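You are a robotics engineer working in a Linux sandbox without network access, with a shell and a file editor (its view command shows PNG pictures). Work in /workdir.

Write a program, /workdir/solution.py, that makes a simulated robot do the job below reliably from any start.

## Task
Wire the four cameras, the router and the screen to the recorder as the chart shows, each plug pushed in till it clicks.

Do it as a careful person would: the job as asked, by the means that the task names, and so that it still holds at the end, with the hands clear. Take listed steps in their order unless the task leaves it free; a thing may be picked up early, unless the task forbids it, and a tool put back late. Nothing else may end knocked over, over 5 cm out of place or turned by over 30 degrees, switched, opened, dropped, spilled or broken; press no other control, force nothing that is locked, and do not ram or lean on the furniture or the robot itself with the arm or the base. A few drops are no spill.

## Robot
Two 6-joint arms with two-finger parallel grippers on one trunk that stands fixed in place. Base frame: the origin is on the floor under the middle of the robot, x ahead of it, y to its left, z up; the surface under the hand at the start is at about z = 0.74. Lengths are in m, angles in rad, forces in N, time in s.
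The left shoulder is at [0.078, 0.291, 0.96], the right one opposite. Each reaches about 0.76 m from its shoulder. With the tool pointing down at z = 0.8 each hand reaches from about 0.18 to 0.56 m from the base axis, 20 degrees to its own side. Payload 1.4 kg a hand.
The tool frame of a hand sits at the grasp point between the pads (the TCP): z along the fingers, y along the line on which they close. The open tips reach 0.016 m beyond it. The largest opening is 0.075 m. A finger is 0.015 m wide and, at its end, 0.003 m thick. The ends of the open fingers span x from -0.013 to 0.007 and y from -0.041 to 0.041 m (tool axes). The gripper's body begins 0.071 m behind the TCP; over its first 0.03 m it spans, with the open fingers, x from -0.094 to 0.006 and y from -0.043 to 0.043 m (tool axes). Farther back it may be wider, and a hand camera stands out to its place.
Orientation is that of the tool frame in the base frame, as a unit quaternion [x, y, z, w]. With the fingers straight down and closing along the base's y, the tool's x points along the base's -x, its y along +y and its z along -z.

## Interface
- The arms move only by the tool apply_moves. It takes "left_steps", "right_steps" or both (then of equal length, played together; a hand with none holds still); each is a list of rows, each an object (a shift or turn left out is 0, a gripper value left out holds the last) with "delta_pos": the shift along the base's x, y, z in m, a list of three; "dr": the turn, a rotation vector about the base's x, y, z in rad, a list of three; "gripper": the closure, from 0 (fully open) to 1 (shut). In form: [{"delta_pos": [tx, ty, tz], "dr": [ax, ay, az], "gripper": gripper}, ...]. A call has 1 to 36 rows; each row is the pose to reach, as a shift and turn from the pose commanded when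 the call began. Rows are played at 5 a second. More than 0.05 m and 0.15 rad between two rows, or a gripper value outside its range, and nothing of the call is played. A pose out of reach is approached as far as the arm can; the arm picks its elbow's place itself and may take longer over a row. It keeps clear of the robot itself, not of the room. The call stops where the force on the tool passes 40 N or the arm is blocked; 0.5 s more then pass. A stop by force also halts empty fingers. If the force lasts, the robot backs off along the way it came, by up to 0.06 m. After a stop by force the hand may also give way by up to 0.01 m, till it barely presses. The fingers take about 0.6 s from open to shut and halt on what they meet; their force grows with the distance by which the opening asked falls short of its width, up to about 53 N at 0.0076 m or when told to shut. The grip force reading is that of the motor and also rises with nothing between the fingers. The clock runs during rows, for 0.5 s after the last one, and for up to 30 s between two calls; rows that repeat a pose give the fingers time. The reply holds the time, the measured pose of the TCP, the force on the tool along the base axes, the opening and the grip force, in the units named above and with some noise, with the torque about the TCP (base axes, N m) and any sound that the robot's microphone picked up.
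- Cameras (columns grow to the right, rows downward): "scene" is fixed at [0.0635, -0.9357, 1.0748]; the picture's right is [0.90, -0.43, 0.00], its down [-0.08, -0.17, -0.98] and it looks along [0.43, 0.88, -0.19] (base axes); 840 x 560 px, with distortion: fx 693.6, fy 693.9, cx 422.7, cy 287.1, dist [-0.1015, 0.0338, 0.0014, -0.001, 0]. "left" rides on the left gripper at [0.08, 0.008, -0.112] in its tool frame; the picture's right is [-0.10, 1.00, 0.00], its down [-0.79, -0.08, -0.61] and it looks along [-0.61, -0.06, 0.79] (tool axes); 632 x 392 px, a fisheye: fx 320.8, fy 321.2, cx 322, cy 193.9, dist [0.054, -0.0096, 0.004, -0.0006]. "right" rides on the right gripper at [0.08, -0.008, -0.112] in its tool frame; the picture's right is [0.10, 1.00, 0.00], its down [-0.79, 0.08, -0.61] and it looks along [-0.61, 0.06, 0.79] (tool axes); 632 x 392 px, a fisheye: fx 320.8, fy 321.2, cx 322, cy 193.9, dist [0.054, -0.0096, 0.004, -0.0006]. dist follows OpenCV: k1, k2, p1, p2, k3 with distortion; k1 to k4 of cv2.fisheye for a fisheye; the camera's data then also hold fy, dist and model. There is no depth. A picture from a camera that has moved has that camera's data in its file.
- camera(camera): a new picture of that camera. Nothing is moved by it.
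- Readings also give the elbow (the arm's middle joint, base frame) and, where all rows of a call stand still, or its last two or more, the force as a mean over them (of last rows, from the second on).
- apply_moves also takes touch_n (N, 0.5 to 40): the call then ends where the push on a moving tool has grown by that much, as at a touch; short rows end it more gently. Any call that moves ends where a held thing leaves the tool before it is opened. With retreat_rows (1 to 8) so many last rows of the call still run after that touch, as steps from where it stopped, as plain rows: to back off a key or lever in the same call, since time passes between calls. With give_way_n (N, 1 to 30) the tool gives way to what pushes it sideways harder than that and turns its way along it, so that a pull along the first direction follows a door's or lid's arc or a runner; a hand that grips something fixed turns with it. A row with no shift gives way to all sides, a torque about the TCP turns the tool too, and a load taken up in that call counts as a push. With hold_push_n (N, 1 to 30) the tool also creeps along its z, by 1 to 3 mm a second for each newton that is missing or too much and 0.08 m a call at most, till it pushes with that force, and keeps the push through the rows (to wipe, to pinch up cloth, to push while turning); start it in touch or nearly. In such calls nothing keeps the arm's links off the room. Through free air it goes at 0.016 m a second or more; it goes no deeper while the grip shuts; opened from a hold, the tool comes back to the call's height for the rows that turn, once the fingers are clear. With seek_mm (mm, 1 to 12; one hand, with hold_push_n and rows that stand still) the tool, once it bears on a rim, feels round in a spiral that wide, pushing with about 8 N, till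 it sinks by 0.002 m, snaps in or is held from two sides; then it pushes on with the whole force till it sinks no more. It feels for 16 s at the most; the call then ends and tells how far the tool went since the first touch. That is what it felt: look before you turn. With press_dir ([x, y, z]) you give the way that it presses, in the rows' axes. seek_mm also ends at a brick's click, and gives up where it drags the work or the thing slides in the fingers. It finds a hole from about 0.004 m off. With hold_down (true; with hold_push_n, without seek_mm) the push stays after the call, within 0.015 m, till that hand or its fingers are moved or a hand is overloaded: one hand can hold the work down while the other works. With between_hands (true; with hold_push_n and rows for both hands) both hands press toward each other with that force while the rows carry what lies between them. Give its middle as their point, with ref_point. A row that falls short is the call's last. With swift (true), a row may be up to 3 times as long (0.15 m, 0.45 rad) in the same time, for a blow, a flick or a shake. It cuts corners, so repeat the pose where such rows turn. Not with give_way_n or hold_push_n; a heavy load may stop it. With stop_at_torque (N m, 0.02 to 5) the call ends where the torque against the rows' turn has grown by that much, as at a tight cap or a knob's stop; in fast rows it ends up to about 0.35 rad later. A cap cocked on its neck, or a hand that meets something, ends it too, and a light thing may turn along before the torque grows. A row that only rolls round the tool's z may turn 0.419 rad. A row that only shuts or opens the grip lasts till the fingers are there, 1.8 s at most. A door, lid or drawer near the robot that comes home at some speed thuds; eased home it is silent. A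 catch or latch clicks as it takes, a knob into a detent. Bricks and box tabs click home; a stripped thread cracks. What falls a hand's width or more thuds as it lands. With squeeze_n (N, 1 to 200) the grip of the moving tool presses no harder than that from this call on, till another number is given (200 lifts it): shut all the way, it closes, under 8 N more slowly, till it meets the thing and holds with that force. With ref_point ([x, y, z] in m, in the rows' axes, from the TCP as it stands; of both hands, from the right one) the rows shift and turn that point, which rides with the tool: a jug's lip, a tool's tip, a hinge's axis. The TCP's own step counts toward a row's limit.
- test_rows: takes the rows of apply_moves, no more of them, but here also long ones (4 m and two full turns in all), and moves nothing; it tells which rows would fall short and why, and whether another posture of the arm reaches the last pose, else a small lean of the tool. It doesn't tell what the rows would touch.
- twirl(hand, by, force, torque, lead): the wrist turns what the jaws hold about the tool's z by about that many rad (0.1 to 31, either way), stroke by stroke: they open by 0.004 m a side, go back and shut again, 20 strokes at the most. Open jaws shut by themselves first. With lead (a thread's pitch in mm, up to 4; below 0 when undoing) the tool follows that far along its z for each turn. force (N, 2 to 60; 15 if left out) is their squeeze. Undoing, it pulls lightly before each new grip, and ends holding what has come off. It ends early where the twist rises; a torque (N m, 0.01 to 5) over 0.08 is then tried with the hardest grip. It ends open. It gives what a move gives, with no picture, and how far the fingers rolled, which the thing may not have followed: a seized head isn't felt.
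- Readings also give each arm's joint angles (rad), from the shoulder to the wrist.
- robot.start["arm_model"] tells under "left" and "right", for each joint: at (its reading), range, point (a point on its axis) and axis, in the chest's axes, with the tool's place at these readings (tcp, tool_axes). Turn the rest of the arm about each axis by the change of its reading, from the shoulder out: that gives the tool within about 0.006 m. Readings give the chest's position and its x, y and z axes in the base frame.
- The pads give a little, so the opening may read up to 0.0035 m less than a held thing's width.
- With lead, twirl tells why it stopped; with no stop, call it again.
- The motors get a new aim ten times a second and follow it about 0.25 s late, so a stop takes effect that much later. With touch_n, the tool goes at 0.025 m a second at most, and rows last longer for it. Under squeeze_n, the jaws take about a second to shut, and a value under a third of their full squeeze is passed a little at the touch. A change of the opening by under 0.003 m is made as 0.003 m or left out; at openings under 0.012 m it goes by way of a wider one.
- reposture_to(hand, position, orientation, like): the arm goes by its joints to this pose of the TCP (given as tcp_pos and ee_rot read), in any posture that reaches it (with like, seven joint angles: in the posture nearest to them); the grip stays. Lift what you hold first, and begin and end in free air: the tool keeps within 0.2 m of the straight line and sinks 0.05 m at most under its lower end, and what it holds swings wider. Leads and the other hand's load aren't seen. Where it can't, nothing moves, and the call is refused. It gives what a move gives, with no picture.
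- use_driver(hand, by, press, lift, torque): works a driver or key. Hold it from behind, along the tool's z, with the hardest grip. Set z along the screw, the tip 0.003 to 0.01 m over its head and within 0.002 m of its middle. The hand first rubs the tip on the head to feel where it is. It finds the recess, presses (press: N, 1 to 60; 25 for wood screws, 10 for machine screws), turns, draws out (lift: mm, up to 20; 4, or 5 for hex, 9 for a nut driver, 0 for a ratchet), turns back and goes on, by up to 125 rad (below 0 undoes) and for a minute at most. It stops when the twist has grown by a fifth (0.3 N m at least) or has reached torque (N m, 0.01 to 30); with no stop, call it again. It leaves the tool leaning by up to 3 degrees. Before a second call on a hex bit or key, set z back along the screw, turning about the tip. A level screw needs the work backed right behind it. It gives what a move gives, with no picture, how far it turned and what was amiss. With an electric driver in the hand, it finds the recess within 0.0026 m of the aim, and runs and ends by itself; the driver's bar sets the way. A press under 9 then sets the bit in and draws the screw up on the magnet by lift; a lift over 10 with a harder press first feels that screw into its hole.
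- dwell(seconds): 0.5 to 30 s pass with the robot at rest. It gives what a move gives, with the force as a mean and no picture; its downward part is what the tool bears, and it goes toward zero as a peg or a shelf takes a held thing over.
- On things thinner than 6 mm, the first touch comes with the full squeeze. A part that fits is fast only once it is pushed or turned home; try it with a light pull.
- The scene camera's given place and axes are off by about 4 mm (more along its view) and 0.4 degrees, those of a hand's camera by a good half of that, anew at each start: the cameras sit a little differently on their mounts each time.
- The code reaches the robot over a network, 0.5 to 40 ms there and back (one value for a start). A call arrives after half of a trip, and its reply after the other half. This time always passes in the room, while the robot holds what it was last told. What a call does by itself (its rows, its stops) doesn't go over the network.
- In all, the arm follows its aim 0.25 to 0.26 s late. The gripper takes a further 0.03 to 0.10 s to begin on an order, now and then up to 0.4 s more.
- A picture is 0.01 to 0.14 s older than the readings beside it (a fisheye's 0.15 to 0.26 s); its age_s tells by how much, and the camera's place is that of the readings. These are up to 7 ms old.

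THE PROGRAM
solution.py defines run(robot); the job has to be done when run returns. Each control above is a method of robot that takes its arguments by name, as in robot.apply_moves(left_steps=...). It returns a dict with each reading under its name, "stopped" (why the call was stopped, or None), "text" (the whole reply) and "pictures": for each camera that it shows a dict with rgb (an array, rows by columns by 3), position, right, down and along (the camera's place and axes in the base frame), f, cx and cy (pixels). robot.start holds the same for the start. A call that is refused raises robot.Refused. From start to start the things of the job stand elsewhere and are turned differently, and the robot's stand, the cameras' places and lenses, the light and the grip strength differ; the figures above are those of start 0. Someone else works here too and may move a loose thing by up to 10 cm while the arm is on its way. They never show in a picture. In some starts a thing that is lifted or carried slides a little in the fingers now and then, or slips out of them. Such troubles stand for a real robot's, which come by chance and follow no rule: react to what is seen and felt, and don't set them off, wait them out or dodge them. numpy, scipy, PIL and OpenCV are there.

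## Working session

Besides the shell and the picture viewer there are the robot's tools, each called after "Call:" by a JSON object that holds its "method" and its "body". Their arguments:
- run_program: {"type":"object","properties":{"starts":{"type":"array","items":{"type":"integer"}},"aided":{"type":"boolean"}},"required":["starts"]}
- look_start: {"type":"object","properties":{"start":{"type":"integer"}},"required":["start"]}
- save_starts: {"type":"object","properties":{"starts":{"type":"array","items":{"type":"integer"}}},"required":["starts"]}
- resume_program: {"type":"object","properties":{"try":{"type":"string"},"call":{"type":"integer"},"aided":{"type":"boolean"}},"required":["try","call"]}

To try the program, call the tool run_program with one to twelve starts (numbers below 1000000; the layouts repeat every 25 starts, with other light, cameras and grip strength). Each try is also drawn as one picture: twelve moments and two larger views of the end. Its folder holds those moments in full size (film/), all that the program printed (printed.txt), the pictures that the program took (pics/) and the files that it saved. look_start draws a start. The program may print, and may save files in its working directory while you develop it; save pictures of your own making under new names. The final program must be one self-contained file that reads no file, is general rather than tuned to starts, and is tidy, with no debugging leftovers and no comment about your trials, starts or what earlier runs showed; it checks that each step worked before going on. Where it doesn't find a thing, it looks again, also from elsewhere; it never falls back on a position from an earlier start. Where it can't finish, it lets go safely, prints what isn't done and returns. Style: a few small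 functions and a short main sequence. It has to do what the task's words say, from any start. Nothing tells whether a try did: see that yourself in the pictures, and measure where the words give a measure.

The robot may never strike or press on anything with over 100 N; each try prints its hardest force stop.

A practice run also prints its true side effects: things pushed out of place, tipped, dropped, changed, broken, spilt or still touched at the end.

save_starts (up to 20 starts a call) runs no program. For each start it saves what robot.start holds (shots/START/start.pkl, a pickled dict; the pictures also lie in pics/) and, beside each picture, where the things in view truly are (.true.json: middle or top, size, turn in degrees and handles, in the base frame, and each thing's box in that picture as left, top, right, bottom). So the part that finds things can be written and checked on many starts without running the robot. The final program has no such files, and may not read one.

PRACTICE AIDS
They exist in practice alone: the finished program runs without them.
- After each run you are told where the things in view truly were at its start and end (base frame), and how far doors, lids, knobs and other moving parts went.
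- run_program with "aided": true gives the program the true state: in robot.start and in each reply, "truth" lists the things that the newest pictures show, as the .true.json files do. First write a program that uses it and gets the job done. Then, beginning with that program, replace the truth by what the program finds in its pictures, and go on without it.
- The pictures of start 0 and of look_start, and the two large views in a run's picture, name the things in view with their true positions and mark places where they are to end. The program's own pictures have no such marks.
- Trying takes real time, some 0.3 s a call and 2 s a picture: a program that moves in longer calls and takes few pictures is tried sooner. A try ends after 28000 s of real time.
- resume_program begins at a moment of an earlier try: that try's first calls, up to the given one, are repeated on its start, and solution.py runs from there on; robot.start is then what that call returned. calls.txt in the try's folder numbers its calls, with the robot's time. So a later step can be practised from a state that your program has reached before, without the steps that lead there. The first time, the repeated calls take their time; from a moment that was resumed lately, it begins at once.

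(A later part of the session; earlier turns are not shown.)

```bash
cd /workdir && cat src/80_main.py
```

```text
# ---------------------------------------------------------------- the job

PATIENCE = 5000  # seconds after which no more attempts are begun


def release(cell):
    """After a setback, lower and let go whatever is between the fingers."""
    arm = cell.busy
    if arm and arm.squeeze > 15:
        low = Pose((*arm.tool.p[:2], .04), arm.tool.R)
        if arm.opening > .001 and arm.tool.p[2] > .07 and cell.clearance(low, .03) > .005:
            arm.move(low, stride=.015)
        let_go(arm)


def attempt(cell, job):
    """Plug a loose end of the lead in, or at least lay it where it can be taken better."""
    held = take(cell, job, find_plug(cell, job))
    lift(cell, held)
    if not (held.grasp.direct and held.gripped() and plug_in(cell, held)):
        lay_down(cell, held)
    job.failed_part = ""


def connect(cell, job):
    """Work at a socket for a few attempts; tell whether its plug is home without a lead having been moved."""
    undisturbed = True
    for _ in range(7):
        if job.socket in cell.filled or max(arm.clock for arm in cell.arms) > PATIENCE:
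            break
        try:
            if job.socket in cell.begun:
                press_again(cell, job)
            else:
                undisturbed = False
                attempt(cell, job)
        except Setback as setback:
            print(f"{job.colour} lead to {job.socket}: {setback}")
            release(cell)
        job.attempts += 1
    return undisturbed and job.socket in cell.filled


def note_leads(cell):
    """Note about where the plugs of each lead lie."""
    for colour in CHART:
        places = [s.pose.p[:2] for view in cell.views for s in spot_plugs(view, colour) if s.quality > .62]
        cell.last_seen[colour] = complex(*np.median(places or [(-.25, 0)], axis=0))


def surely_home(cell, job):
    """Whether the plug was heard to click and is not seen to stand out, or else is plainly seen fully in."""
    home, clicked = job.plug_at(job.shape.nose), cell.pops_at_click.get(job.socket) == cell.pops
    near = [view for view in cell.views if len(view.marks) > 3 and abs(view.pose.p[1] - home.p[1]) < .2]
    if not near or any(map(job.seen_empty, near)):
        return False
    plug, found = fit_plug(near, job.colour, home, (.003, .0005, .0005, .02, .02, .02), (3, 2, 2))
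    return home.p[0] - plug.p[0] < (.0025 if clicked else .001) if found > .4 else clicked


def check_seats(cell, jobs):
    """Look along the row of devices; a plug that is not seen to be fully in has to be pressed again."""
    cell.views = []
    for y in (.39, .28, .17, .06, -.06, -.17, -.28, -.39):
        cell.look_from(cell.arms[y < 0], tool_pose((-.13, y, .13), 0, .5))
    doubtful = {job.socket for job in jobs if job.socket in cell.filled and not surely_home(cell, job)}
    cell.filled -= doubtful
    cell.begun |= doubtful


def wire(cell):
    """Wire lead after lead; then check the plugs and make up for what is missing."""
    jobs = [Job(colour, socket) for colour in CHART for socket in CHART[colour]]
    for job in jobs:
        connect(cell, job)
    for _ in range(8):
        check_seats(cell, jobs)
        if all([connect(cell, job) for job in jobs]):
            break


def run(robot):
    cell = Cell(robot)
    for arm in cell.arms:
        arm.move(parked(arm))
    if all(find_devices(cell, arm) for arm in cell.arms):
        note_leads(cell)
        wire(cell)
        cell.park()
    for socket in sorted(set(SOCKET_Y) - cell.filled):
        print(f"not done: no plug is home in {socket}")
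```

```bash
cd /workdir && cat src/60_pick.py
```

```text
# ---------------------------------------------------------------- finding a plug

@dataclass
class Job:
    """A socket, the colour of the lead that belongs in it, and how the attempts at it have gone."""
    colour: str
    socket: str
    attempts: int = 0
    laid: bool = False     # whether its plug has been laid down to be taken anew
    failed_part: str = ""  # the part, body or cord, that the last attempt gripped in vain

    @property
    def shape(self):
        return shape_of(self.colour)

    @property
    def other_colours(self):
        return set(CHART) - {self.colour}

    @property
    def anchor(self):
        """Where the cord leaves a plug that is home."""
        return complex(-.04, SOCKET_Y[self.socket])

    def seen_empty(self, view):
        mouth = [(0, SOCKET_Y[self.socket], SOCKET_Z)]
        hidden = self.colour != "black" and sample(likeness(view, self.colour), view.pixels(mouth))[0] > .5
        return not hidden and any(np.allclose(mark, mouth) for mark in view.marks)

    def plug_at(self, depth):
        """The pose of a plug whose nose is this deep in the socket."""
        return Pose((depth - self.shape.nose - self.shape.half[0], SOCKET_Y[self.socket], SOCKET_Z))

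    def whims(self):
        """Numbers that spread more widely with each attempt, to -1 and 1, so that other ways get their turn."""
        chance, spread = np.random.default_rng(self.attempts), np.clip(.25 * (self.attempts - 1), 0, 1)
        while True:
            yield chance.uniform(-spread, spread)


def lead_spots(cell, colours, unseen=0.):
    """The spots of the table on which leads of these colours lie."""
    spots = np.arange(cell.from_base(.19), -.02, .003) + 1j * np.arange(-.48, .48, .003)[:, None]
    return spots[covered(cell.views, colours, flat(spots, .003), unseen) > .45]


def cord_end(cell, job):
    """Where the lead's cord runs farthest back over the table, as the sighting of a plug that may hide beyond."""
    spots = lead_spots(cell, [job.colour])
    if not len(spots):
        raise Setback("the lead is not in sight")
    end = spots[(spots * np.exp(1.5j * next(job.whims()))).real.argmin()]
    heading = np.angle(end - spots[abs(abs(spots - end) - .025).argmin()])
    return Sighting(level(flat(end + .026 * np.exp(1j * heading), LYING_Z), heading), 0., cell.views[-1])


def survey(cell, job):
    """Look over the table, from one place after another, till the loose plugs of the lead are seen."""
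    wanted, goal = len(set(CHART[job.colour]) - cell.filled - cell.begun), SOCKET_Y[job.socket]
    likely = cell.last_seen[job.colour]
    spots = sorted(product((-.17, -.24, -.31), (-.32, -.19, -.06, .06, .19, .32)),
                   key=lambda spot: np.hypot(2 * (spot[0] + .06 - likely.real), spot[1] - likely.imag))
    sightings, cell.views = [], []
    for (x, y), whim in zip(spots, job.whims()):
        arm = cell.arms[bool(y + goal / 3 + .1 * (cell.busy.sign if cell.busy else 0) < 0)]
        farther = excess(cell.from_base(.3), x)
        if cell.look_from(arm, tool_pose((x + farther, y, .14), .4 * whim, max(.3 - 4 * farther, -.2))):
            sightings = distinct(sightings + spot_plugs(cell.views[-1], job.colour))
        if sum(s.quality > .7 for s in sightings) >= wanted or (sightings and len(cell.views) > 3 + job.attempts):
            break
    return sightings[:wanted]


def find_plug(cell, job):
    """Of the lead's loose plugs, the one that was laid ready or else reaches the socket without looping the lead."""
    sightings = survey(cell, job)
    if not sightings and not any(map(job.seen_empty, cell.views)) and job.attempts % 2:
        cell.begun.add(job.socket)
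        raise Setback("the plug may be standing in its socket")
    if not sightings:
        return cord_end(cell, job)
    if job.laid:
        return min(sightings, key=lambda s: abs(s.pose.spot - cell.last_seen[job.colour]))
    forward = sum(s.pose.R[:, 0] for s in sightings)
    from_right = sorted(sightings, key=lambda s: np.cross(forward, s.pose.p)[2])
    return from_right[-1] if job.socket == max(CHART[job.colour], key=SOCKET_Y.get) else from_right[0]


# ---------------------------------------------------------------- taking a plug

PAD = np.array([0, 0, .012])  # the spot between the fingertips that holds a plug's middle
TILTS = (.76, .68, .58, .45, .25, 0, -.3)


@lru_cache(None)
def grip_on(yaw=0., tilt=TILTS[0]):
    """The tool in the frame of the place that it grips."""
    return tool_pose((0, 0, 0), yaw, tilt) * Pose(-PAD)


def can_plug_in(cell, arm, grip, job, margin):
    """Whether this arm, with its tool placed so on the plug, can bring the plug home."""
    along, _, above = grip(PAD)
    if not (abs(along) < .0075 and -.0065 < above < .0045 and .3 < grip.R[0, 2] < .785 and grip.R[1, 1] > 0):
        return False
    home, before = (job.plug_at(depth) * grip for depth in (job.shape.nose, -.05))
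    return cell.clearance(home, .026) > margin and min(arm.leeway(home), arm.leeway(arm.aloft(before))) > .1


def nose_is_free(grip):
    """Whether this grip leaves room for the other hand to take the plug's nose."""
    x, _, z = grip.inverse()((.021, 0, .021))  # where the other hand's open fingertip comes
    on_body = np.linalg.norm(grip(PAD)) < .018
    return on_body and x < finger_front(z) - .003 and grip.R[0, 2] > -.12 and grip.R[1, 1] > 0


def reaches_socket(cell, arm, job):
    return can_plug_in(cell, arm, grip_on(), job, 0)


def arm_for(cell, job):
    """The arm that reaches the socket; of two, the one that is at work."""
    return max(cell.arms, key=lambda arm: (reaches_socket(cell, arm, job), arm is cell.busy))


@dataclass
class Grasp:
    arm: Arm
    opening: float
    yaw: float = 0.
    tilt: float = TILTS[0]
    place: Pose = Pose()  # where the fingers shut, in the plug's frame
    behind: float = 0.    # how far along the cord that is; zero on the plug's body
    direct: bool = False  # whether the plug can go on to its socket without being laid down
    lean: float = 0.      # roll and yaw of the hand against the lying plug, to keep off the devices;
    twist: float = 0.     # the plug comes round to the fingers as they shut

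    @property
    def grip(self):
        return grip_on(self.yaw, self.tilt)

    @property
    def part(self):
        return "cord" if self.behind else "body"

    def tool(self, plug, above=0., ahead=0.):
        """The tool at the lying plug, or this far back along its way in and forward along the lead."""
        leaning = plug * self.place * level((ahead, 0, 0), self.twist) * Pose(R=turn([self.lean, 0, 0]))
        tool, up = leaning * self.grip, leaning.R[:, 2]
        sunk = max(0, -tool(hand_points(round(self.opening, 3)))[:, 2].min())
        return tool.shifted(*(above + sunk / up[2]) * up)


def hazard(cell, job, place, width, opening):
    """How much lies where the fingertips would come down, and of other leads that they would catch between them."""
    along, across = np.linspace(-.008, .008, 9), np.arange(width / 2 + .004, opening / 2 + .006, .0015)
    beside = place([(x, side * y, .0035 - place.p[2]) for x in along for y in across for side in (-1, 1)])
    hanging = np.linspace(0, np.interp(place.p[0], (-.14, -.05), (.003, .03)) * bool(cell.filled), 3)
    between = place(list(product(1.4 * along, (-width / 3, 0, width / 3), .4 * width + hanging)))
    return .08 * covered(cell.views, CHART, beside).sum() \
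        + min(9, 50 * covered(cell.views, job.other_colours, between).mean())


def places_to_grip(cell, job, sighting):
    """Cost, opening, place and distance behind the plug for grips on its body, and on its cord to pull it clear."""
    body = 2 * job.shape.half[1]
    places = [(2 + 15 * length, place, length, .007, .022)
              for place, length in cord_places(cell.views, job.colour, sighting.lying)]
    if sighting.quality:
        places += [((along / .008) ** 2 + 40 * (.018 - gap), Pose((along, 0, 0)), 0, body, body + gap)
                   for along in (0, -.004, .004, -.009, .009) for gap in (.018, .012, .008)]
    return [(cost + hazard(cell, job, sighting.lying * place, width, opening), opening, place, length)
            for cost, place, length, width, opening in places]


def grasps(cell, job, sighting):
    """Ways to take the plug, with their costs."""
    whims = job.whims()
    leans = dict(body=(0, -.15, .15, -.35, .35), cord=(0, -.25, .25, -.55, .55))
    twists = dict(body=(0, -.15, .15, -.3, .3), cord=(0, -.5, .5))
    stances = {part: [(4 * abs(lean) + 2 * abs(twist) + .5 * next(whims), lean, twist)
                      for lean, twist in product(leans[part], twists[part])] for part in twists}
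    able = [arm for arm in cell.arms if reaches_socket(cell, arm, job)]
    for cost, opening, place, length in places_to_grip(cell, job, sighting):
        cost += next(whims)
        for arm, yaw, tilt in product(cell.arms, (0, np.pi), TILTS):
            plain = Grasp(arm, opening, yaw, tilt, place, length)
            ready = can_plug_in(cell, arm, place * plain.grip, job, .004)
            plain.direct = ready or (arm in able and nose_is_free(place.shifted(.002, 0, -.003) * plain.grip))
            effort = 2 * abs(tilt - .7) if ready else (3 if plain.direct else 5) + 2 * abs(tilt - .25) + yaw / 4
            effort += 10 * (plain.part == job.failed_part) + .3 * (arm is not cell.busy)
            for awkward, lean, twist in stances[plain.part]:
                yield cost + effort + awkward, replace(plain, opening=opening + .01 * abs(twist), lean=lean, twist=twist)


def best_grasp(cell, job, sighting):
    """The plainest way to take the plug for which there is room and reach."""
    plug, best, least, hopeless = sighting.lying, None, np.inf, set()
    for cost, grasp in sorted(grasps(cell, job, sighting), key=lambda pair: pair[0]):
        arm = grasp.arm
        kind = arm, grasp.yaw, grasp.tilt, grasp.lean, grasp.twist, round(grasp.behind / .03)
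        if cost > least or kind in hopeless:
            continue
        room = min(cell.clearance(grasp.tool(plug, above), grasp.opening) for above in (0, .03, .06))
        leeway = arm.leeway_above(grasp.tool(plug)) if room > .003 else 1
        cost += 8 * excess(.2, leeway) + 100 * excess(.007, room)
        if room < -.008 or leeway < .06:
            hopeless.add(kind)
        elif room > .003 and cost < least:
            best, least = grasp, cost
    if best is None:
        raise Setback("no hand can get at the plug")
    return best


def look_closely(cell, job, sighting):
    """See the plug again from right above it."""
    grasp, plug = best_grasp(cell, job, sighting), sighting.lying
    above = tool_pose((*(plug * grasp.place).p[:2], .09), tool_yaw(grasp.tool(plug)), .25)
    if not any(cell.look_from(grasp.arm, pose, .06) for pose in (above, grasp.tool(plug))):
        raise Setback("the way to the plug is barred")
    again = [s for s in spot_plugs(cell.views[-1], job.colour, plug.p) if abs(s.pose.spot - plug.spot) < .018]
    return (again + [sighting])[0]


def look_last(arm, job, sighting):
    """From just above the plug, see that it is still there; returns its pose, tipped if its cord lifts its rear."""
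    view, plug = arm.look(), sighting.lying
    spine = view.pixels(plug([(x, 0, 0) for x in np.linspace(-.012, .012, 9)]))
    if sample(likeness(view, job.colour), spine).mean() < .2:
        raise Setback("the plug is not where it was seen")
    fit, found = fit_plug([sighting.view, view], job.colour, plug, (.004, .004, .002, .04, .1, .1), (5, 3, 2))
    pitch = np.clip(-fit.R[2, 0] - .05, 0, .12)
    return level(fit.p, fit.heading) * Pose(R=turn([0, pitch, 0])) if found > .45 else plug


def set_down(grasp, plug):
    """Lower the hand round the plug till the fingertips just touch the table."""
    arm, plug = grasp.arm, plug.shifted(z=-.003)
    goal = grasp.tool(plug, -.001)
    arm.move(grasp.tool(plug, .012), goal, stride=.005, free=False)
    miss = goal.p - arm.tool.p
    if np.linalg.norm(miss) > .002:
        arm.move(goal.shifted(*np.clip(miss, -.003, .003)), free=False)


def take(cell, job, sighting):
    """Shut the fingers on the plug or its cord."""
    sighting = look_closely(cell, job, sighting)
    grasp, plug = best_grasp(cell, job, sighting), sighting.lying
    arm, job.failed_part, cell.last_seen[job.colour] = grasp.arm, grasp.part, plug.spot
    if not cell.travel(arm, grasp.tool(plug, .06), grasp.tool(plug, .025), opening=grasp.opening):
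        raise Setback("the way to the plug is barred")
    if grasp.part == "body":
        plug = look_last(arm, job, sighting)
    set_down(grasp, plug)
    between = Pose(arm.tool.inverse()(plug(grasp.place.p)) * (1, 0, 1), grasp.grip.R.T)
    arm.set_fingers(0)
    held = Held(job, grasp, plug, between * grasp.place.inverse())
    if not (held.gripped() if grasp.part == "body" else .001 < arm.opening < .009):
        raise Setback("the fingers did not close on the lead alone")
    return held


def lift(cell, held):
    """Raise a plug off the table; by its cord, it is first drawn back from under what lies on it."""
    grasp, plug = held.grasp, held.taken_from
    way = [grasp.tool(plug, above, -.05) for above in (.012, .04)]
    if grasp.part == "body" or min(cell.clearance(tool, .01) for tool in way) < .005:
        way = [grasp.tool(plug, .04)]
    held.arm.move(*way, stride=.015)
    if held.taut():
        raise Setback("a cord holds the plug down")


class Held:
    """A plug between the fingers, and where it sits there."""

    def __init__(self, job, grasp, taken_from, in_tool):
        self.job, self.grasp, self.taken_from = job, grasp, taken_from
        self.arm, self.shape, self.views = grasp.arm, job.shape, []
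        self.retreat = grasp.tool(taken_from, .01)
        self.sits_at(in_tool)

    def sits_at(self, in_tool):
        self.in_camera = self.as_gripped = self.arm.model.mount().inverse() * in_tool

    @property
    def grip(self):
        return (self.arm.model.mount() * self.in_camera).inverse()

    @property
    def nose(self):
        """The tip of the nose in the tool frame."""
        return self.grip.inverse()((self.shape.half[0] + self.shape.nose, 0, 0))

    @property
    def nose_error(self):
        """Where the tip of the nose is, from the middle of the socket's mouth."""
        return self.arm.tool(self.nose) - (0, SOCKET_Y[self.job.socket], SOCKET_Z)

    @property
    def depth(self):
        return self.nose_error[0]

    def tool_at(self, depth, aside=0., up=0.):
        """The tool's pose that puts the nose so before or into the socket."""
        return self.job.plug_at(depth).shifted(0, aside, up) * self.grip

    def gripped(self):
        return self.arm.squeeze > 15 and .0095 < self.arm.opening < 2 * self.shape.half[1] + .004

    def check(self):
        if not self.gripped():
            raise Setback("the plug slipped out of the fingers")

    def taut(self):
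        return abs(self.arm.lag).max() > min(.13 + .02 * self.job.attempts, .3)

    def lies_flat(self):
        return abs(self.arm.opening + .001 - 2 * self.shape.half[1]) < .0014

    def on_edge(self):
        return self.gripped() and self.arm.opening < 2 * self.shape.half[2] + .0005

    def measure(self):
        """See where the plug sits in the fingers; tell whether it was seen well."""
        plug, plainness = see_held(self.views, self.job.colour, self.as_gripped)
        seen = plainness > .35 and self.as_gripped.step_to(plug)[4] > -.25
        self.in_camera = plug if seen else self.as_gripped
        return seen

    def move_on(self, length):
        """Take the plug to sit this much farther forward, on the same line of sight."""
        sight_line = unit(self.in_camera.p)
        shift = sight_line * length / (sight_line @ self.in_camera.R[:, 0])
        self.as_gripped = self.as_gripped.shifted(*shift)
        self.in_camera = refine_held(self.views, self.job.colour, self.in_camera.shifted(*shift))

    def slip(self, view):
        """How far the plug's rear has moved in the fingers since it was measured."""
        moves, _, scores = rear_fits([view], self.job.colour, self.in_camera, .009, [0])
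        return moves[(scores - .06 * (np.linalg.norm(moves, axis=1) > .002)).argmax()]


# ---------------------------------------------------------------- carrying a plug and laying it down

def carry(cell, held, *path):
    """Travel with a plug in short legs, and back again if a cord draws taut; tell whether it got there."""
    arm = held.arm
    angles = arm.route(path) or []
    for first in range(0, len(angles) - 1, 3):
        if not arm.glide(angles[first:first + 4], free=first + 4 >= len(angles)):
            raise Setback("the hand is caught")
        if held.taut():
            cell.travel(arm, held.retreat)
            raise Setback("a cord holds the plug back")
    return bool(angles)


def elbow_room(cell, job, spots):
    """How far these spots are from other leads, from the cords that hang out of sockets and from the unseen."""
    taken = lead_spots(cell, job.other_colours, unseen=1.)
    hanging = [complex(x, SOCKET_Y[name]) for name in cell.filled for x in np.arange(-.11, 0, .005)]
    return cKDTree(flat(np.r_[taken, hanging, 0j], 0)).query(flat(spots, 0))[0]


def places_to_lay(cell, held):
    """Poses for a plug, best first: in the open, toward its socket, and handy for the arm that takes it next."""
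    job, was, taker = held.job, held.taken_from, arm_for(cell, held.job)
    grid = np.meshgrid(np.arange(-.25, -.075, .012), np.arange(-.35, .351, .0125), np.arange(-3, 3.1, .3))
    x, y, yaw = (values.ravel() for values in grid)
    spot = x + 1j * y
    room = elbow_room(cell, job, spot[:, None] + np.outer(np.exp(1j * yaw), (-.03, -.015, 0, .015))).min(axis=1)
    cost = 150 * excess(.04, room) + 25 * excess(.05, abs(spot - was.spot)) + 4 * abs(spot - was.spot)
    cost += 3 * abs(spot - complex(-.14, SOCKET_Y[job.socket] + .1 * next(job.whims())))
    cost += .6 * abs(wrap(yaw - was.heading)) + 3 * excess(abs(wrap(yaw - np.angle(spot - taker.shoulder))), .5)
    cost += 40 * excess(cell.from_base(.35), x)
    for arm in {taker, held.arm}:
        cost += 60 * excess(abs(spot - arm.shoulder), .44)
    for socket in cell.filled & set(CHART[job.colour]):
        anchor = complex(-.04, SOCKET_Y[socket])
        cost += 80 * excess(abs(spot - anchor), max(abs(was.spot - anchor), .25 if held.grasp.behind else .36))
    return (level((x[k], y[k], LYING_Z + .002), yaw[k]) for k in np.argsort(cost))


def way_down(cell, held):
    """Poses of the tool that lay the plug in a good place; one that was gripped on edge is rolled flat."""
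    arm, grasp, barred = held.arm, held.grasp, Counter()
    roll = held.on_edge() * (-1.) ** held.job.attempts
    for plug, lean in product(places_to_lay(cell, held), (roll, -roll) if roll else (0,)):
        barred[plug.heading, lean] += 1
        if barred[plug.heading, lean] > 20 and barred[plug.heading, lean] % 15:
            continue
        laying = Grasp(arm, .03, grasp.yaw, min(grasp.tilt, .58), Pose((-grasp.behind, 0, 0)), lean=lean)
        way = [laying.tool(plug, 0, ahead).shifted(z=z)
               for ahead, z in ((.04 if grasp.behind else -.03, .025), (0, .015), (0, 0))]
        if all(cell.clearance(tool, .03) > .01 and arm.leeway_above(tool) > .1 for tool in way[::2]) and arm.route(way):
            return way
    raise Setback("there is no place to lay the plug")


def let_go(arm):
    arm.set_fingers(arm.opening + .012)
    arm.move(arm.tool.shifted(z=.035), stride=.012)


def lay_down(cell, held):
    """Lay the plug down where it can be taken better, after a look at that place."""
    arm = held.arm
    carry(cell, held, arm.aloft(way_down(cell, held)[0]))
    cell.views.append(arm.look())
    *way, end = way_down(cell, held)
    if not (carry(cell, held, *way) and arm.move(end, stride=.006, free=False)):
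        raise Setback("the plug could not be laid where it should")
    let_go(arm)
    cell.last_seen[held.job.colour] = end.spot + held.grasp.behind * np.exp(1j * (tool_yaw(end) - held.grasp.yaw))
    held.job.laid = True
```

```bash
cd /workdir && cat src/50_arm.py src/70_insert.py
```

```text
# ---------------------------------------------------------------- moving an arm

class Setback(Exception):
    """A step did not work; the plug has to be looked for anew."""


def fell_short(reply):
    return bool(reply.get("stopped")) or "out of reach" in reply.get("text", "")


class Arm:
    """One arm, moved by true poses in the bench frame."""

    STIFFNESS = np.array([80, 80, 80, 10, 10, 10])         # N m for each rad that a motor lags its aim
    GIVE = np.array([.11, .11, .11, .022, .04, .02])       # how far a link yields for each rad of that lag
    SWAY = .021                                            # the same of the stand, for the wrist's lag
    BACKLASH = np.array([.002, 0, 0, 0, .001, .001])
    LAG = np.array([.0065, .017, .009, .002, .008, .008])  # how far friction holds a moving link back
    TRIM = np.array([.012, .015, .015, .03, .03, .03])     # the most that one move corrects the aim by
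    MOST_LAG = .47                                         # beyond this the arm counts as blocked

    def __init__(self, robot, side):
        self.robot, self.side = robot, side
        self.sign = 1 if side == "left" else -1
        self.model = ArmModel(robot.start, side)
        self.aim = self.motors = self.model.q
        self.slack = np.zeros(6)
        self.clicks = self.pops = 0
        self.read(robot.start)

    def read(self, reply):
        motors = np.array(reply[self.side + "_joint angles"])[JOINTS]
        position, J = slopes(lambda angles: self.model.read_tool(angles).p, motors)
        motors += J.T @ np.linalg.solve(J @ J.T + .02 * np.eye(3), reply[self.side + "_tcp_pos"] - position)
        if fell_short(reply):
            self.aim = motors
        self.slack = np.clip(self.slack + motors - self.motors, -self.BACKLASH, self.BACKLASH)
        self.motors, self.lag, self.clock = motors, self.aim - motors, reply["t"]
        self.model.moved_to(motors - self.slack - self.GIVE * self.lag, -self.SWAY * self.lag[3])
        self.opening, self.squeeze = reply[self.side + "_width"], reply[self.side + "_grasp_force"]
        self.clicks += any(sound in str(reply.get("heard")) for sound in ("snap", "click"))
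        self.pops += "pop" in str(reply.get("heard"))

    @property
    def tool(self):
        return self.model.tool(self.model.q)

    @property
    def shoulder(self):
        return (self.model.bench().inverse() * Pose(self.model.points[0])).spot

    def leeway(self, tool):
        return self.model.leeway(self.model.solve(tool))

    def leeway_above(self, tool):
        """The lesser leeway of this pose and of the one aloft over it."""
        leeway = self.leeway(tool)
        return min(leeway, self.leeway(self.aloft(tool))) if leeway > 0 else leeway

    def angles(self, tool):
        """The joint angles for a pose near the present one."""
        q = self.model.solve(tool, self.model.q)
        if q is None:
            raise Setback("the arm does not reach")
        return q

    def aloft(self, tool):
        """The nearest pose above and before this one from which the hand can travel freely."""
        tool = Pose((min(tool.p[0], -.08), tool.p[1], max(tool.p[2], .085)), tool.R)
        tool = tool.shifted(x=-max(0, tool(hand_points(WIDE_OPEN))[:, 0].max() + .005))
        balls = self.model.BALLS
        before, above = ((self.model.bench() * tool)(balls[:, :3])[:, ::2] - self.model.STAND_EDGE).T
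        reach = (balls[:, 3] + .015) ** 2 - np.maximum(before, 0) ** 2
        return tool.shifted(z=np.max(np.sqrt(abs(reach)) - above, where=reach > 0, initial=0))

    def picture(self):
        picture = self.robot.camera(camera=self.side)["pictures"][self.side]
        return View(picture, self.model.camera(), self.model.mount(), self.opening)

    def look(self):
        view = self.picture()
        self.model.learn(view)
        return view

    def rows(self, a, b):
        """Poses from one set of joint angles to another, each no farther from the last than a row may be."""
        end = self.model.read_tool(b)
        step = self.model.read_tool(a).step_to(end)
        if np.linalg.norm(step[:3]) < .049 and np.linalg.norm(step[3:]) < .145:
            return [end]
        return self.rows(a, (a + b) / 2) + self.rows((a + b) / 2, b)

    def play(self, aims, opening=None):
        """Send the motors through these joint angles; tell whether nothing stopped them."""
        poses = [self.model.read_tool(self.aim)]
        for a, b in zip([self.aim] + aims, aims):
            poses += self.rows(a, b)
        grip = {} if opening is None else {"gripper": float(np.clip(1 - opening / WIDE_OPEN, 0, 1))}
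        for first in range(0, len(poses) - 1, 36):
            start, *later = poses[first:first + 37]
            rows = [{"delta_pos": (pose.p - start.p).tolist(), "dr": turn_vector(pose.R @ start.R.T).tolist(), **grip}
                    for pose in later]
            reply = self.robot.apply_moves(**{self.side + "_steps": rows})
            if fell_short(reply):
                break
        self.aim = aims[-1]
        self.read(reply)
        return not fell_short(reply)

    def set_fingers(self, opening):
        any(self.play([self.aim] * 3, opening) for _ in range(2))

    def aims_for(self, angles):
        """Aims that lead the joints through these angles by as much as friction holds them back."""
        side, aims = np.clip((self.aim - self.model.q) / self.LAG, -1, 1), []
        for a, b in zip([self.model.q] + angles, angles):
            side = np.clip(side + (b - a) / .0015, -1, 1)
            aims.append(b + side * self.LAG)
        return aims

    def follow(self, angles, opening=None, free=True):
        """Go through these joint angles; what is left over after a move in free air corrects the next."""
        arrived = self.play(self.aims_for(angles + angles[-1:]), opening)
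        if arrived and free:
            self.aim = self.aim + .8 * np.clip(self.model.q - angles[-1], -self.TRIM, self.TRIM)
        return arrived

    def glide(self, angles, opening=None, free=True):
        """Go from the first of these joint angles through the others, easing into the last."""
        end, before = angles[-1], angles[-2:][0]
        return self.follow(angles[1:-1] + [end + share * (before - end) for share in (.4, .1, 0)], opening, free)

    def trace(self, q, path, stride=.035):
        """Joint angles from q along straight lines through these poses, and whether they get to the last."""
        angles, last = [q], self.model.tool(q)
        for goal in path:
            step = last.step_to(goal)
            count = int(max(np.linalg.norm(step[:3]) / stride, np.linalg.norm(step[3:]) / .11) + .95)
            for share in np.linspace(0, 1, max(count, goal is path[-1]) + 1)[1:]:
                q = self.model.solve(last.nudged(step * share), angles[-1])
                if self.model.leeway(q) > .02:
                    angles.append(q)
                elif q is not None and self.model.body_gap(q) < min(0, self.model.body_gap(angles[0])) - .002:
                    return angles, False
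            last = goal
        return angles, q is angles[-1]

    def move(self, *path, stride=.035, free=True):
        """Go through these poses in straight lines, as far as the arm can; tell whether it got there."""
        angles, reached = self.trace(self.model.q, path, stride)
        return self.glide(angles, free=free) and reached

    def route(self, path):
        """Joint angles that lead over everything on the table to the path's first pose and along it, or None."""
        model, start, end = self.model, self.aloft(self.tool), self.aloft(path[0])
        up, over = (Pose((*low.p[:2], high.p[2]), low.R) for low, high in ((self.tool, start), (path[0], end)))
        there = model.solve(end)
        if model.leeway(there) < .03:
            return None
        (leaving, _), (arriving, reached) = self.trace(model.q, (up, start)), self.trace(there, (over, *path))
        count = int(max(abs(there - leaving[-1]).max() / .12, np.linalg.norm(end.p - start.p) / .035))
        crossing = [model.solve(self.aloft(model.tool(q)), q) for q in np.linspace(leaving[-1], there, count + 2)[1:-1]]
        angles = leaving + [q for q in crossing if model.leeway(q) > .02] + arriving
        return [a for a, b in zip(angles, angles[1:]) if abs(a - b).max() > .001] + angles[-1:] if reached else None

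    def travel(self, *path, opening=None):
        """Go over everything to the path's first pose and along it; tell whether the hand got there."""
        angles = self.route(path)
        return bool(angles) and self.glide(angles, opening)

    def park(self):
        any(self.travel(parked(self)) for _ in range(3))

    def creep(self, goal, run_up):
        """Come to a pose finely: every joint ends on a slow, steady turn."""
        q = self.angles(goal)
        run = q - self.angles(goal.shifted(*run_up))
        run = np.copysign(np.maximum(abs(run), .016), run)
        self.follow([q - share * run for share in np.r_[1, np.linspace(1, 0, 8)]])

    def strain(self, point):
        """How far the aims have to lead for this point of the tool to push along x with one newton."""
        lag = slopes(lambda q: self.model.tool(q)(point), self.model.q)[1][0] / self.STIFFNESS
        return lag * (1 + self.GIVE) - self.SWAY * lag[3] * np.eye(6)[1]

    def push(self, poses, point, first, last):
        """Go through these poses, pushing along x at this point with a force that runs from first to last."""
        strain = self.strain(point)
        forces = np.minimum(np.linspace(first, last, len(poses) + 1)[1:], self.MOST_LAG / abs(strain).max())
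        aims = self.aims_for([self.angles(pose) for pose in poses])
        return self.play([aim + force * strain for aim, force in zip(aims, forces)])


# ---------------------------------------------------------------- keeping clear

# Boxes (lowest and highest corner) round the devices, the cameras' heads, the screen, the aerials and the chart.
FIXTURES = [((0, -.43, 0), (.3, .41, .075)), ((.013, .26, 0), (.3, .395, .165)), ((.013, -.415, 0), (.3, -.28, .165)),
            ((.043, -.275, 0), (.3, -.14, .182)), ((.057, .165, 0), (.3, .24, .133)), ((.128, -.43, 0), (.3, .41, .45))]


def finger_front(z):
    """The x of a finger's sloping front edge, in the tool frame."""
    return np.interp(-z, (-.016, 0, .035, .057), (-.004, -.013, -.048, -.094))


@lru_cache(None)
def hand_points(opening):
    """Points all over the fingers, the gripper's body and its camera, in the tool frame."""
    points = list(product(np.linspace(-.094, .006, 7), np.linspace(-.043, .043, 7), (-.071, -.101)))
    points += product((-.075, -.045, -.015), (-.03, 0, .03), (-.13, -.16, -.2))
    points += product((.068, .085, .1), (-.022, 0, .022), (-.102, -.118, -.134))
    for z in np.linspace(.016, -.064, 11):
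        thickness = np.interp(-z, (-.016, .056), (.003, .026))
        for share, side, outer in product(np.linspace(0, 1, 6), (-1, 1), (0, 1)):
            y = side * (opening / 2 + outer * thickness * (1 - .6 * share))
            points.append((.006 + share * (finger_front(z) - .006), y, z))
    return np.array(points)


class Cell:
    """Both arms, the sockets that they have filled or begun to fill, and where the loose plugs were last seen."""

    def __init__(self, robot):
        self.arms = [Arm(robot, side) for side in ("left", "right")]
        self.busy = None
        self.filled, self.begun = set(), set()
        self.pops_at_click = {}
        self.last_seen = {}
        self.views = []

    @property
    def pops(self):
        """How often a plug was heard to come out."""
        return sum(arm.pops for arm in self.arms)

    def from_base(self, x):
        """The x in the bench frame of what is this far ahead of the robot's middle."""
        return x - self.arms[0].model.bench().p[0]

    def clearance(self, tool, opening):
        """The least distance from the hand to the devices and to the plugs in them."""
        plugs = [((-.042, SOCKET_Y[name] - .01, .038), (0, SOCKET_Y[name] + .01, .052)) for name in self.filled]
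        boxes = np.array(FIXTURES + plugs)
        points = tool(hand_points(round(opening, 3)))[:, None]
        return np.maximum(boxes[:, 0] - points, points - boxes[:, 1]).max(axis=2).min()

    def travel(self, arm, *path, opening=None):
        """Let an arm travel, with the other out of its way."""
        if self.busy is not arm and arm.route(path):
            self.park()
            self.busy = arm
        return self.busy is arm and arm.travel(*path, opening=opening)

    def look_from(self, arm, pose, opening=WIDE_OPEN):
        """Add the view from this pose to the present views; tell whether the hand got there."""
        arrived = self.travel(arm, arm.aloft(pose), opening=opening)
        if arrived:
            self.views.append(arm.look())
        return arrived

    def park(self):
        """Take the arm that has been working out of the other's way."""
        if self.busy:
            self.busy.park()
        self.busy = None


def parked(arm):
    """A pose where a hand is clear of everything."""
    return arm.model.bench().inverse() * tool_pose((.3, arm.sign * .42, .97), arm.sign * .3, .2)


def find_devices(cell, arm):
    """Let an arm find the row of devices and learn its own errors; tell whether it did."""
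    for x, y, tilt in ((.31, .16, .7), (.28, .1, .8), (.33, .22, .6), (.26, .2, .9)):
        arm.move(arm.model.bench().inverse() * tool_pose((x, arm.sign * y - .05, .93), 0, tilt))
        if arm.model.find_bench(arm.picture()):
            cell.busy = arm
            for x, y, yaw, tilt in ((-.14, .1, -.8, .6), (-.2, .05, 0, .3), (-.14, .22, .5, .6)):
                cell.look_from(arm, tool_pose((x, arm.sign * y, .13), arm.sign * yaw, tilt))
            cell.park()
            return True
    return False


# ---------------------------------------------------------------- plugging in

def inspect(cell, held):
    """See the plug against two patches of the table; tell whether it sits well in the fingers."""
    if not held.lies_flat():
        return False
    arm, held.views = held.arm, []
    (x, y, _), yaw = arm.tool.p, tool_yaw(arm.tool)
    for z, tilt, swing in ((.085, .3, 0), (.1, .4, .25)):
        heading = yaw - np.copysign(swing, yaw)
        pose = tool_pose((min(x, -.05 - .12 * np.cos(heading)), y, z), heading, tilt)
        if not carry(cell, held, arm.aloft(pose)):
            carry(cell, held, arm.aloft(Pose(pose.p, arm.tool.R)))
        held.check()
        held.views.append(arm.look())
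    return held.measure() and can_plug_in(cell, arm, held.grip, held.job, -.001)


def feed(held, offset, depth, force):
    """Bring the nose straight forward to this depth, or lightly against what it meets on the way."""
    arm, error = held.arm, held.nose_error
    goals = [arm.tool.shifted(*(x, *offset) - error) for x in np.linspace(error[0], depth, 10)[1:]]
    aims = [arm.aim + arm.angles(goal) - arm.model.q for goal in goals]
    arm.play(aims + [aims[-1] + share * force * arm.strain(held.nose) for share in (.5, 1, 1)])
    held.check()


def feel_front(held, aside):
    """Touch the device beside the socket, to learn how far the nose stands out; tell whether it was felt."""
    feed(held, (aside, 0), .008, 2)
    held.arm.look()
    depth = held.depth
    if abs(depth) < .01:
        held.move_on(-depth)
    return abs(depth) < .01


def line_up(held, offset):
    """Bring the nose to just before the socket's mouth; tell whether it is there and the plug sits as it did."""
    for _ in range(4):
        held.arm.creep(held.tool_at(-.004, *offset), (-.016, 0, 0))
        held.check()
        if np.linalg.norm(held.slip(held.arm.look())) > .0013:
            return False
        if all(abs(held.nose_error[1:] - offset) < (.0006, .001)):
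            break
    return all(abs(held.nose_error[1:] - offset) < .003)


def enter(held, offset):
    """Feed the nose in; if too high, it slides down the front into the socket.  Tell whether it may be in."""
    feed(held, offset, .01, 2)
    depth, _, height = held.nose_error
    return depth > .001 and -.004 < height < .006


def square_up(held):
    """With the nose in the socket, take the plug to lie on the line from its rear face to the socket's middle."""
    held.check()
    held.in_camera = held.in_camera.shifted(*held.slip(held.arm.look()))
    pitch = held.nose_error[2] / (2 * held.shape.half[0] + held.shape.nose)
    held.in_camera = tipped(held.in_camera, held.shape, .7 * pitch)
    return abs(pitch) < .15


def rocked(held, plug, angle):
    """Poses of the tool that rock the plug once about its nose, up and down and a little from side to side."""
    nose = Pose((held.shape.half[0] + held.shape.nose, 0, 0))
    phases = np.linspace(0, 2 * np.pi, 11 if angle else 5)[1:]
    turns = [Pose(R=turn([0, angle * np.sin(phase), angle / 2 * np.sin(2 * phase)])) for phase in phases]
    return [plug * nose * rock * nose.inverse() * held.grip for rock in turns]


def press_home(cell, held):
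    """Push ever harder till the plug clicks or goes no deeper; tell whether it is home."""
    arm, clicks, force = held.arm, held.arm.clicks, 2
    pushes = (6, 0), (10, 0), (13, 0), (16, 0), (16, .03), (19, .03), (22, .04), (24, .02)
    for harder, rock in pushes:
        if arm.clicks > clicks or not square_up(held):
            break
        force = harder * arm.push(rocked(held, held.job.plug_at(held.depth + .002), rock), held.nose, force, harder)
        if not force or (force >= 10 and held.depth < .001):
            break
    arm.push([arm.tool] * 5, held.nose, force, 0)
    if arm.clicks > clicks and held.depth > .005:
        cell.pops_at_click[held.job.socket] = cell.pops
        return True
    return force == pushes[-1][0] and held.depth > held.shape.nose - .003


def draw_out(held):
    """Draw the nose straight back from the socket."""
    for force in (0, -4):
        depths = np.linspace(max(held.depth, -.014), -.014, 6)
        held.arm.push([held.tool_at(depth) for depth in depths], held.nose, 0, force)
        if held.depth < -.003:
            break
    held.arm.push([held.arm.tool] * 3, held.nose, 0, 0)
    held.check()
    if held.depth > -.003:
        raise Setback("the plug sticks in the socket")


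def leave_home(cell, held):
    """Let go of a plug that is home, and see that it stays."""
    let_go(held.arm)
    cell.begun.discard(held.job.socket)
    if held.job.seen_empty(held.arm.look()):
        raise Setback("the plug came out again")
    cell.filled.add(held.job.socket)


def plug_in(cell, held):
    """Carry the plug to its socket, push it home and let go; tell whether that was done."""
    socket = held.job.socket
    aside = -np.copysign(.009, SOCKET_Y[socket])
    for offset in ((0, .001), (0, .0025), (0, -.0005)):
        if not (inspect(cell, held) or (regrip(cell, held) and inspect(cell, held))):
            return False
        if not carry(cell, held, held.tool_at(-.028, aside), held.tool_at(-.012, aside)):
            continue
        held.arm.look()
        if feel_front(held, aside) and line_up(held, offset):
            cell.begun.add(socket)
            if enter(held, offset) and press_home(cell, held):
                leave_home(cell, held)
                return True
        draw_out(held)
        cell.begun.discard(socket)
    return False


def press_again(cell, job):
    """Grip a plug that stands in its socket and push it straight home."""
    grasp = Grasp(arm_for(cell, job), .034)
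    arm, plug = grasp.arm, job.plug_at(job.shape.nose - .002)
    if not cell.travel(arm, grasp.tool(plug, .025), opening=grasp.opening):
        raise Setback("the way to the socket is barred")
    arm.look()
    arm.creep(grasp.tool(plug, -.001), (0, 0, .01))
    arm.set_fingers(0)
    held = Held(job, grasp, plug, grasp.grip.inverse())
    if not held.gripped():
        cell.begun.discard(job.socket)
        raise Setback("no plug stands in the socket")
    for first, last in pairwise((0, 8, 14, 18, 21, 0)):
        arm.push([arm.tool] * 5, held.nose, first, last)
    leave_home(cell, held)
```

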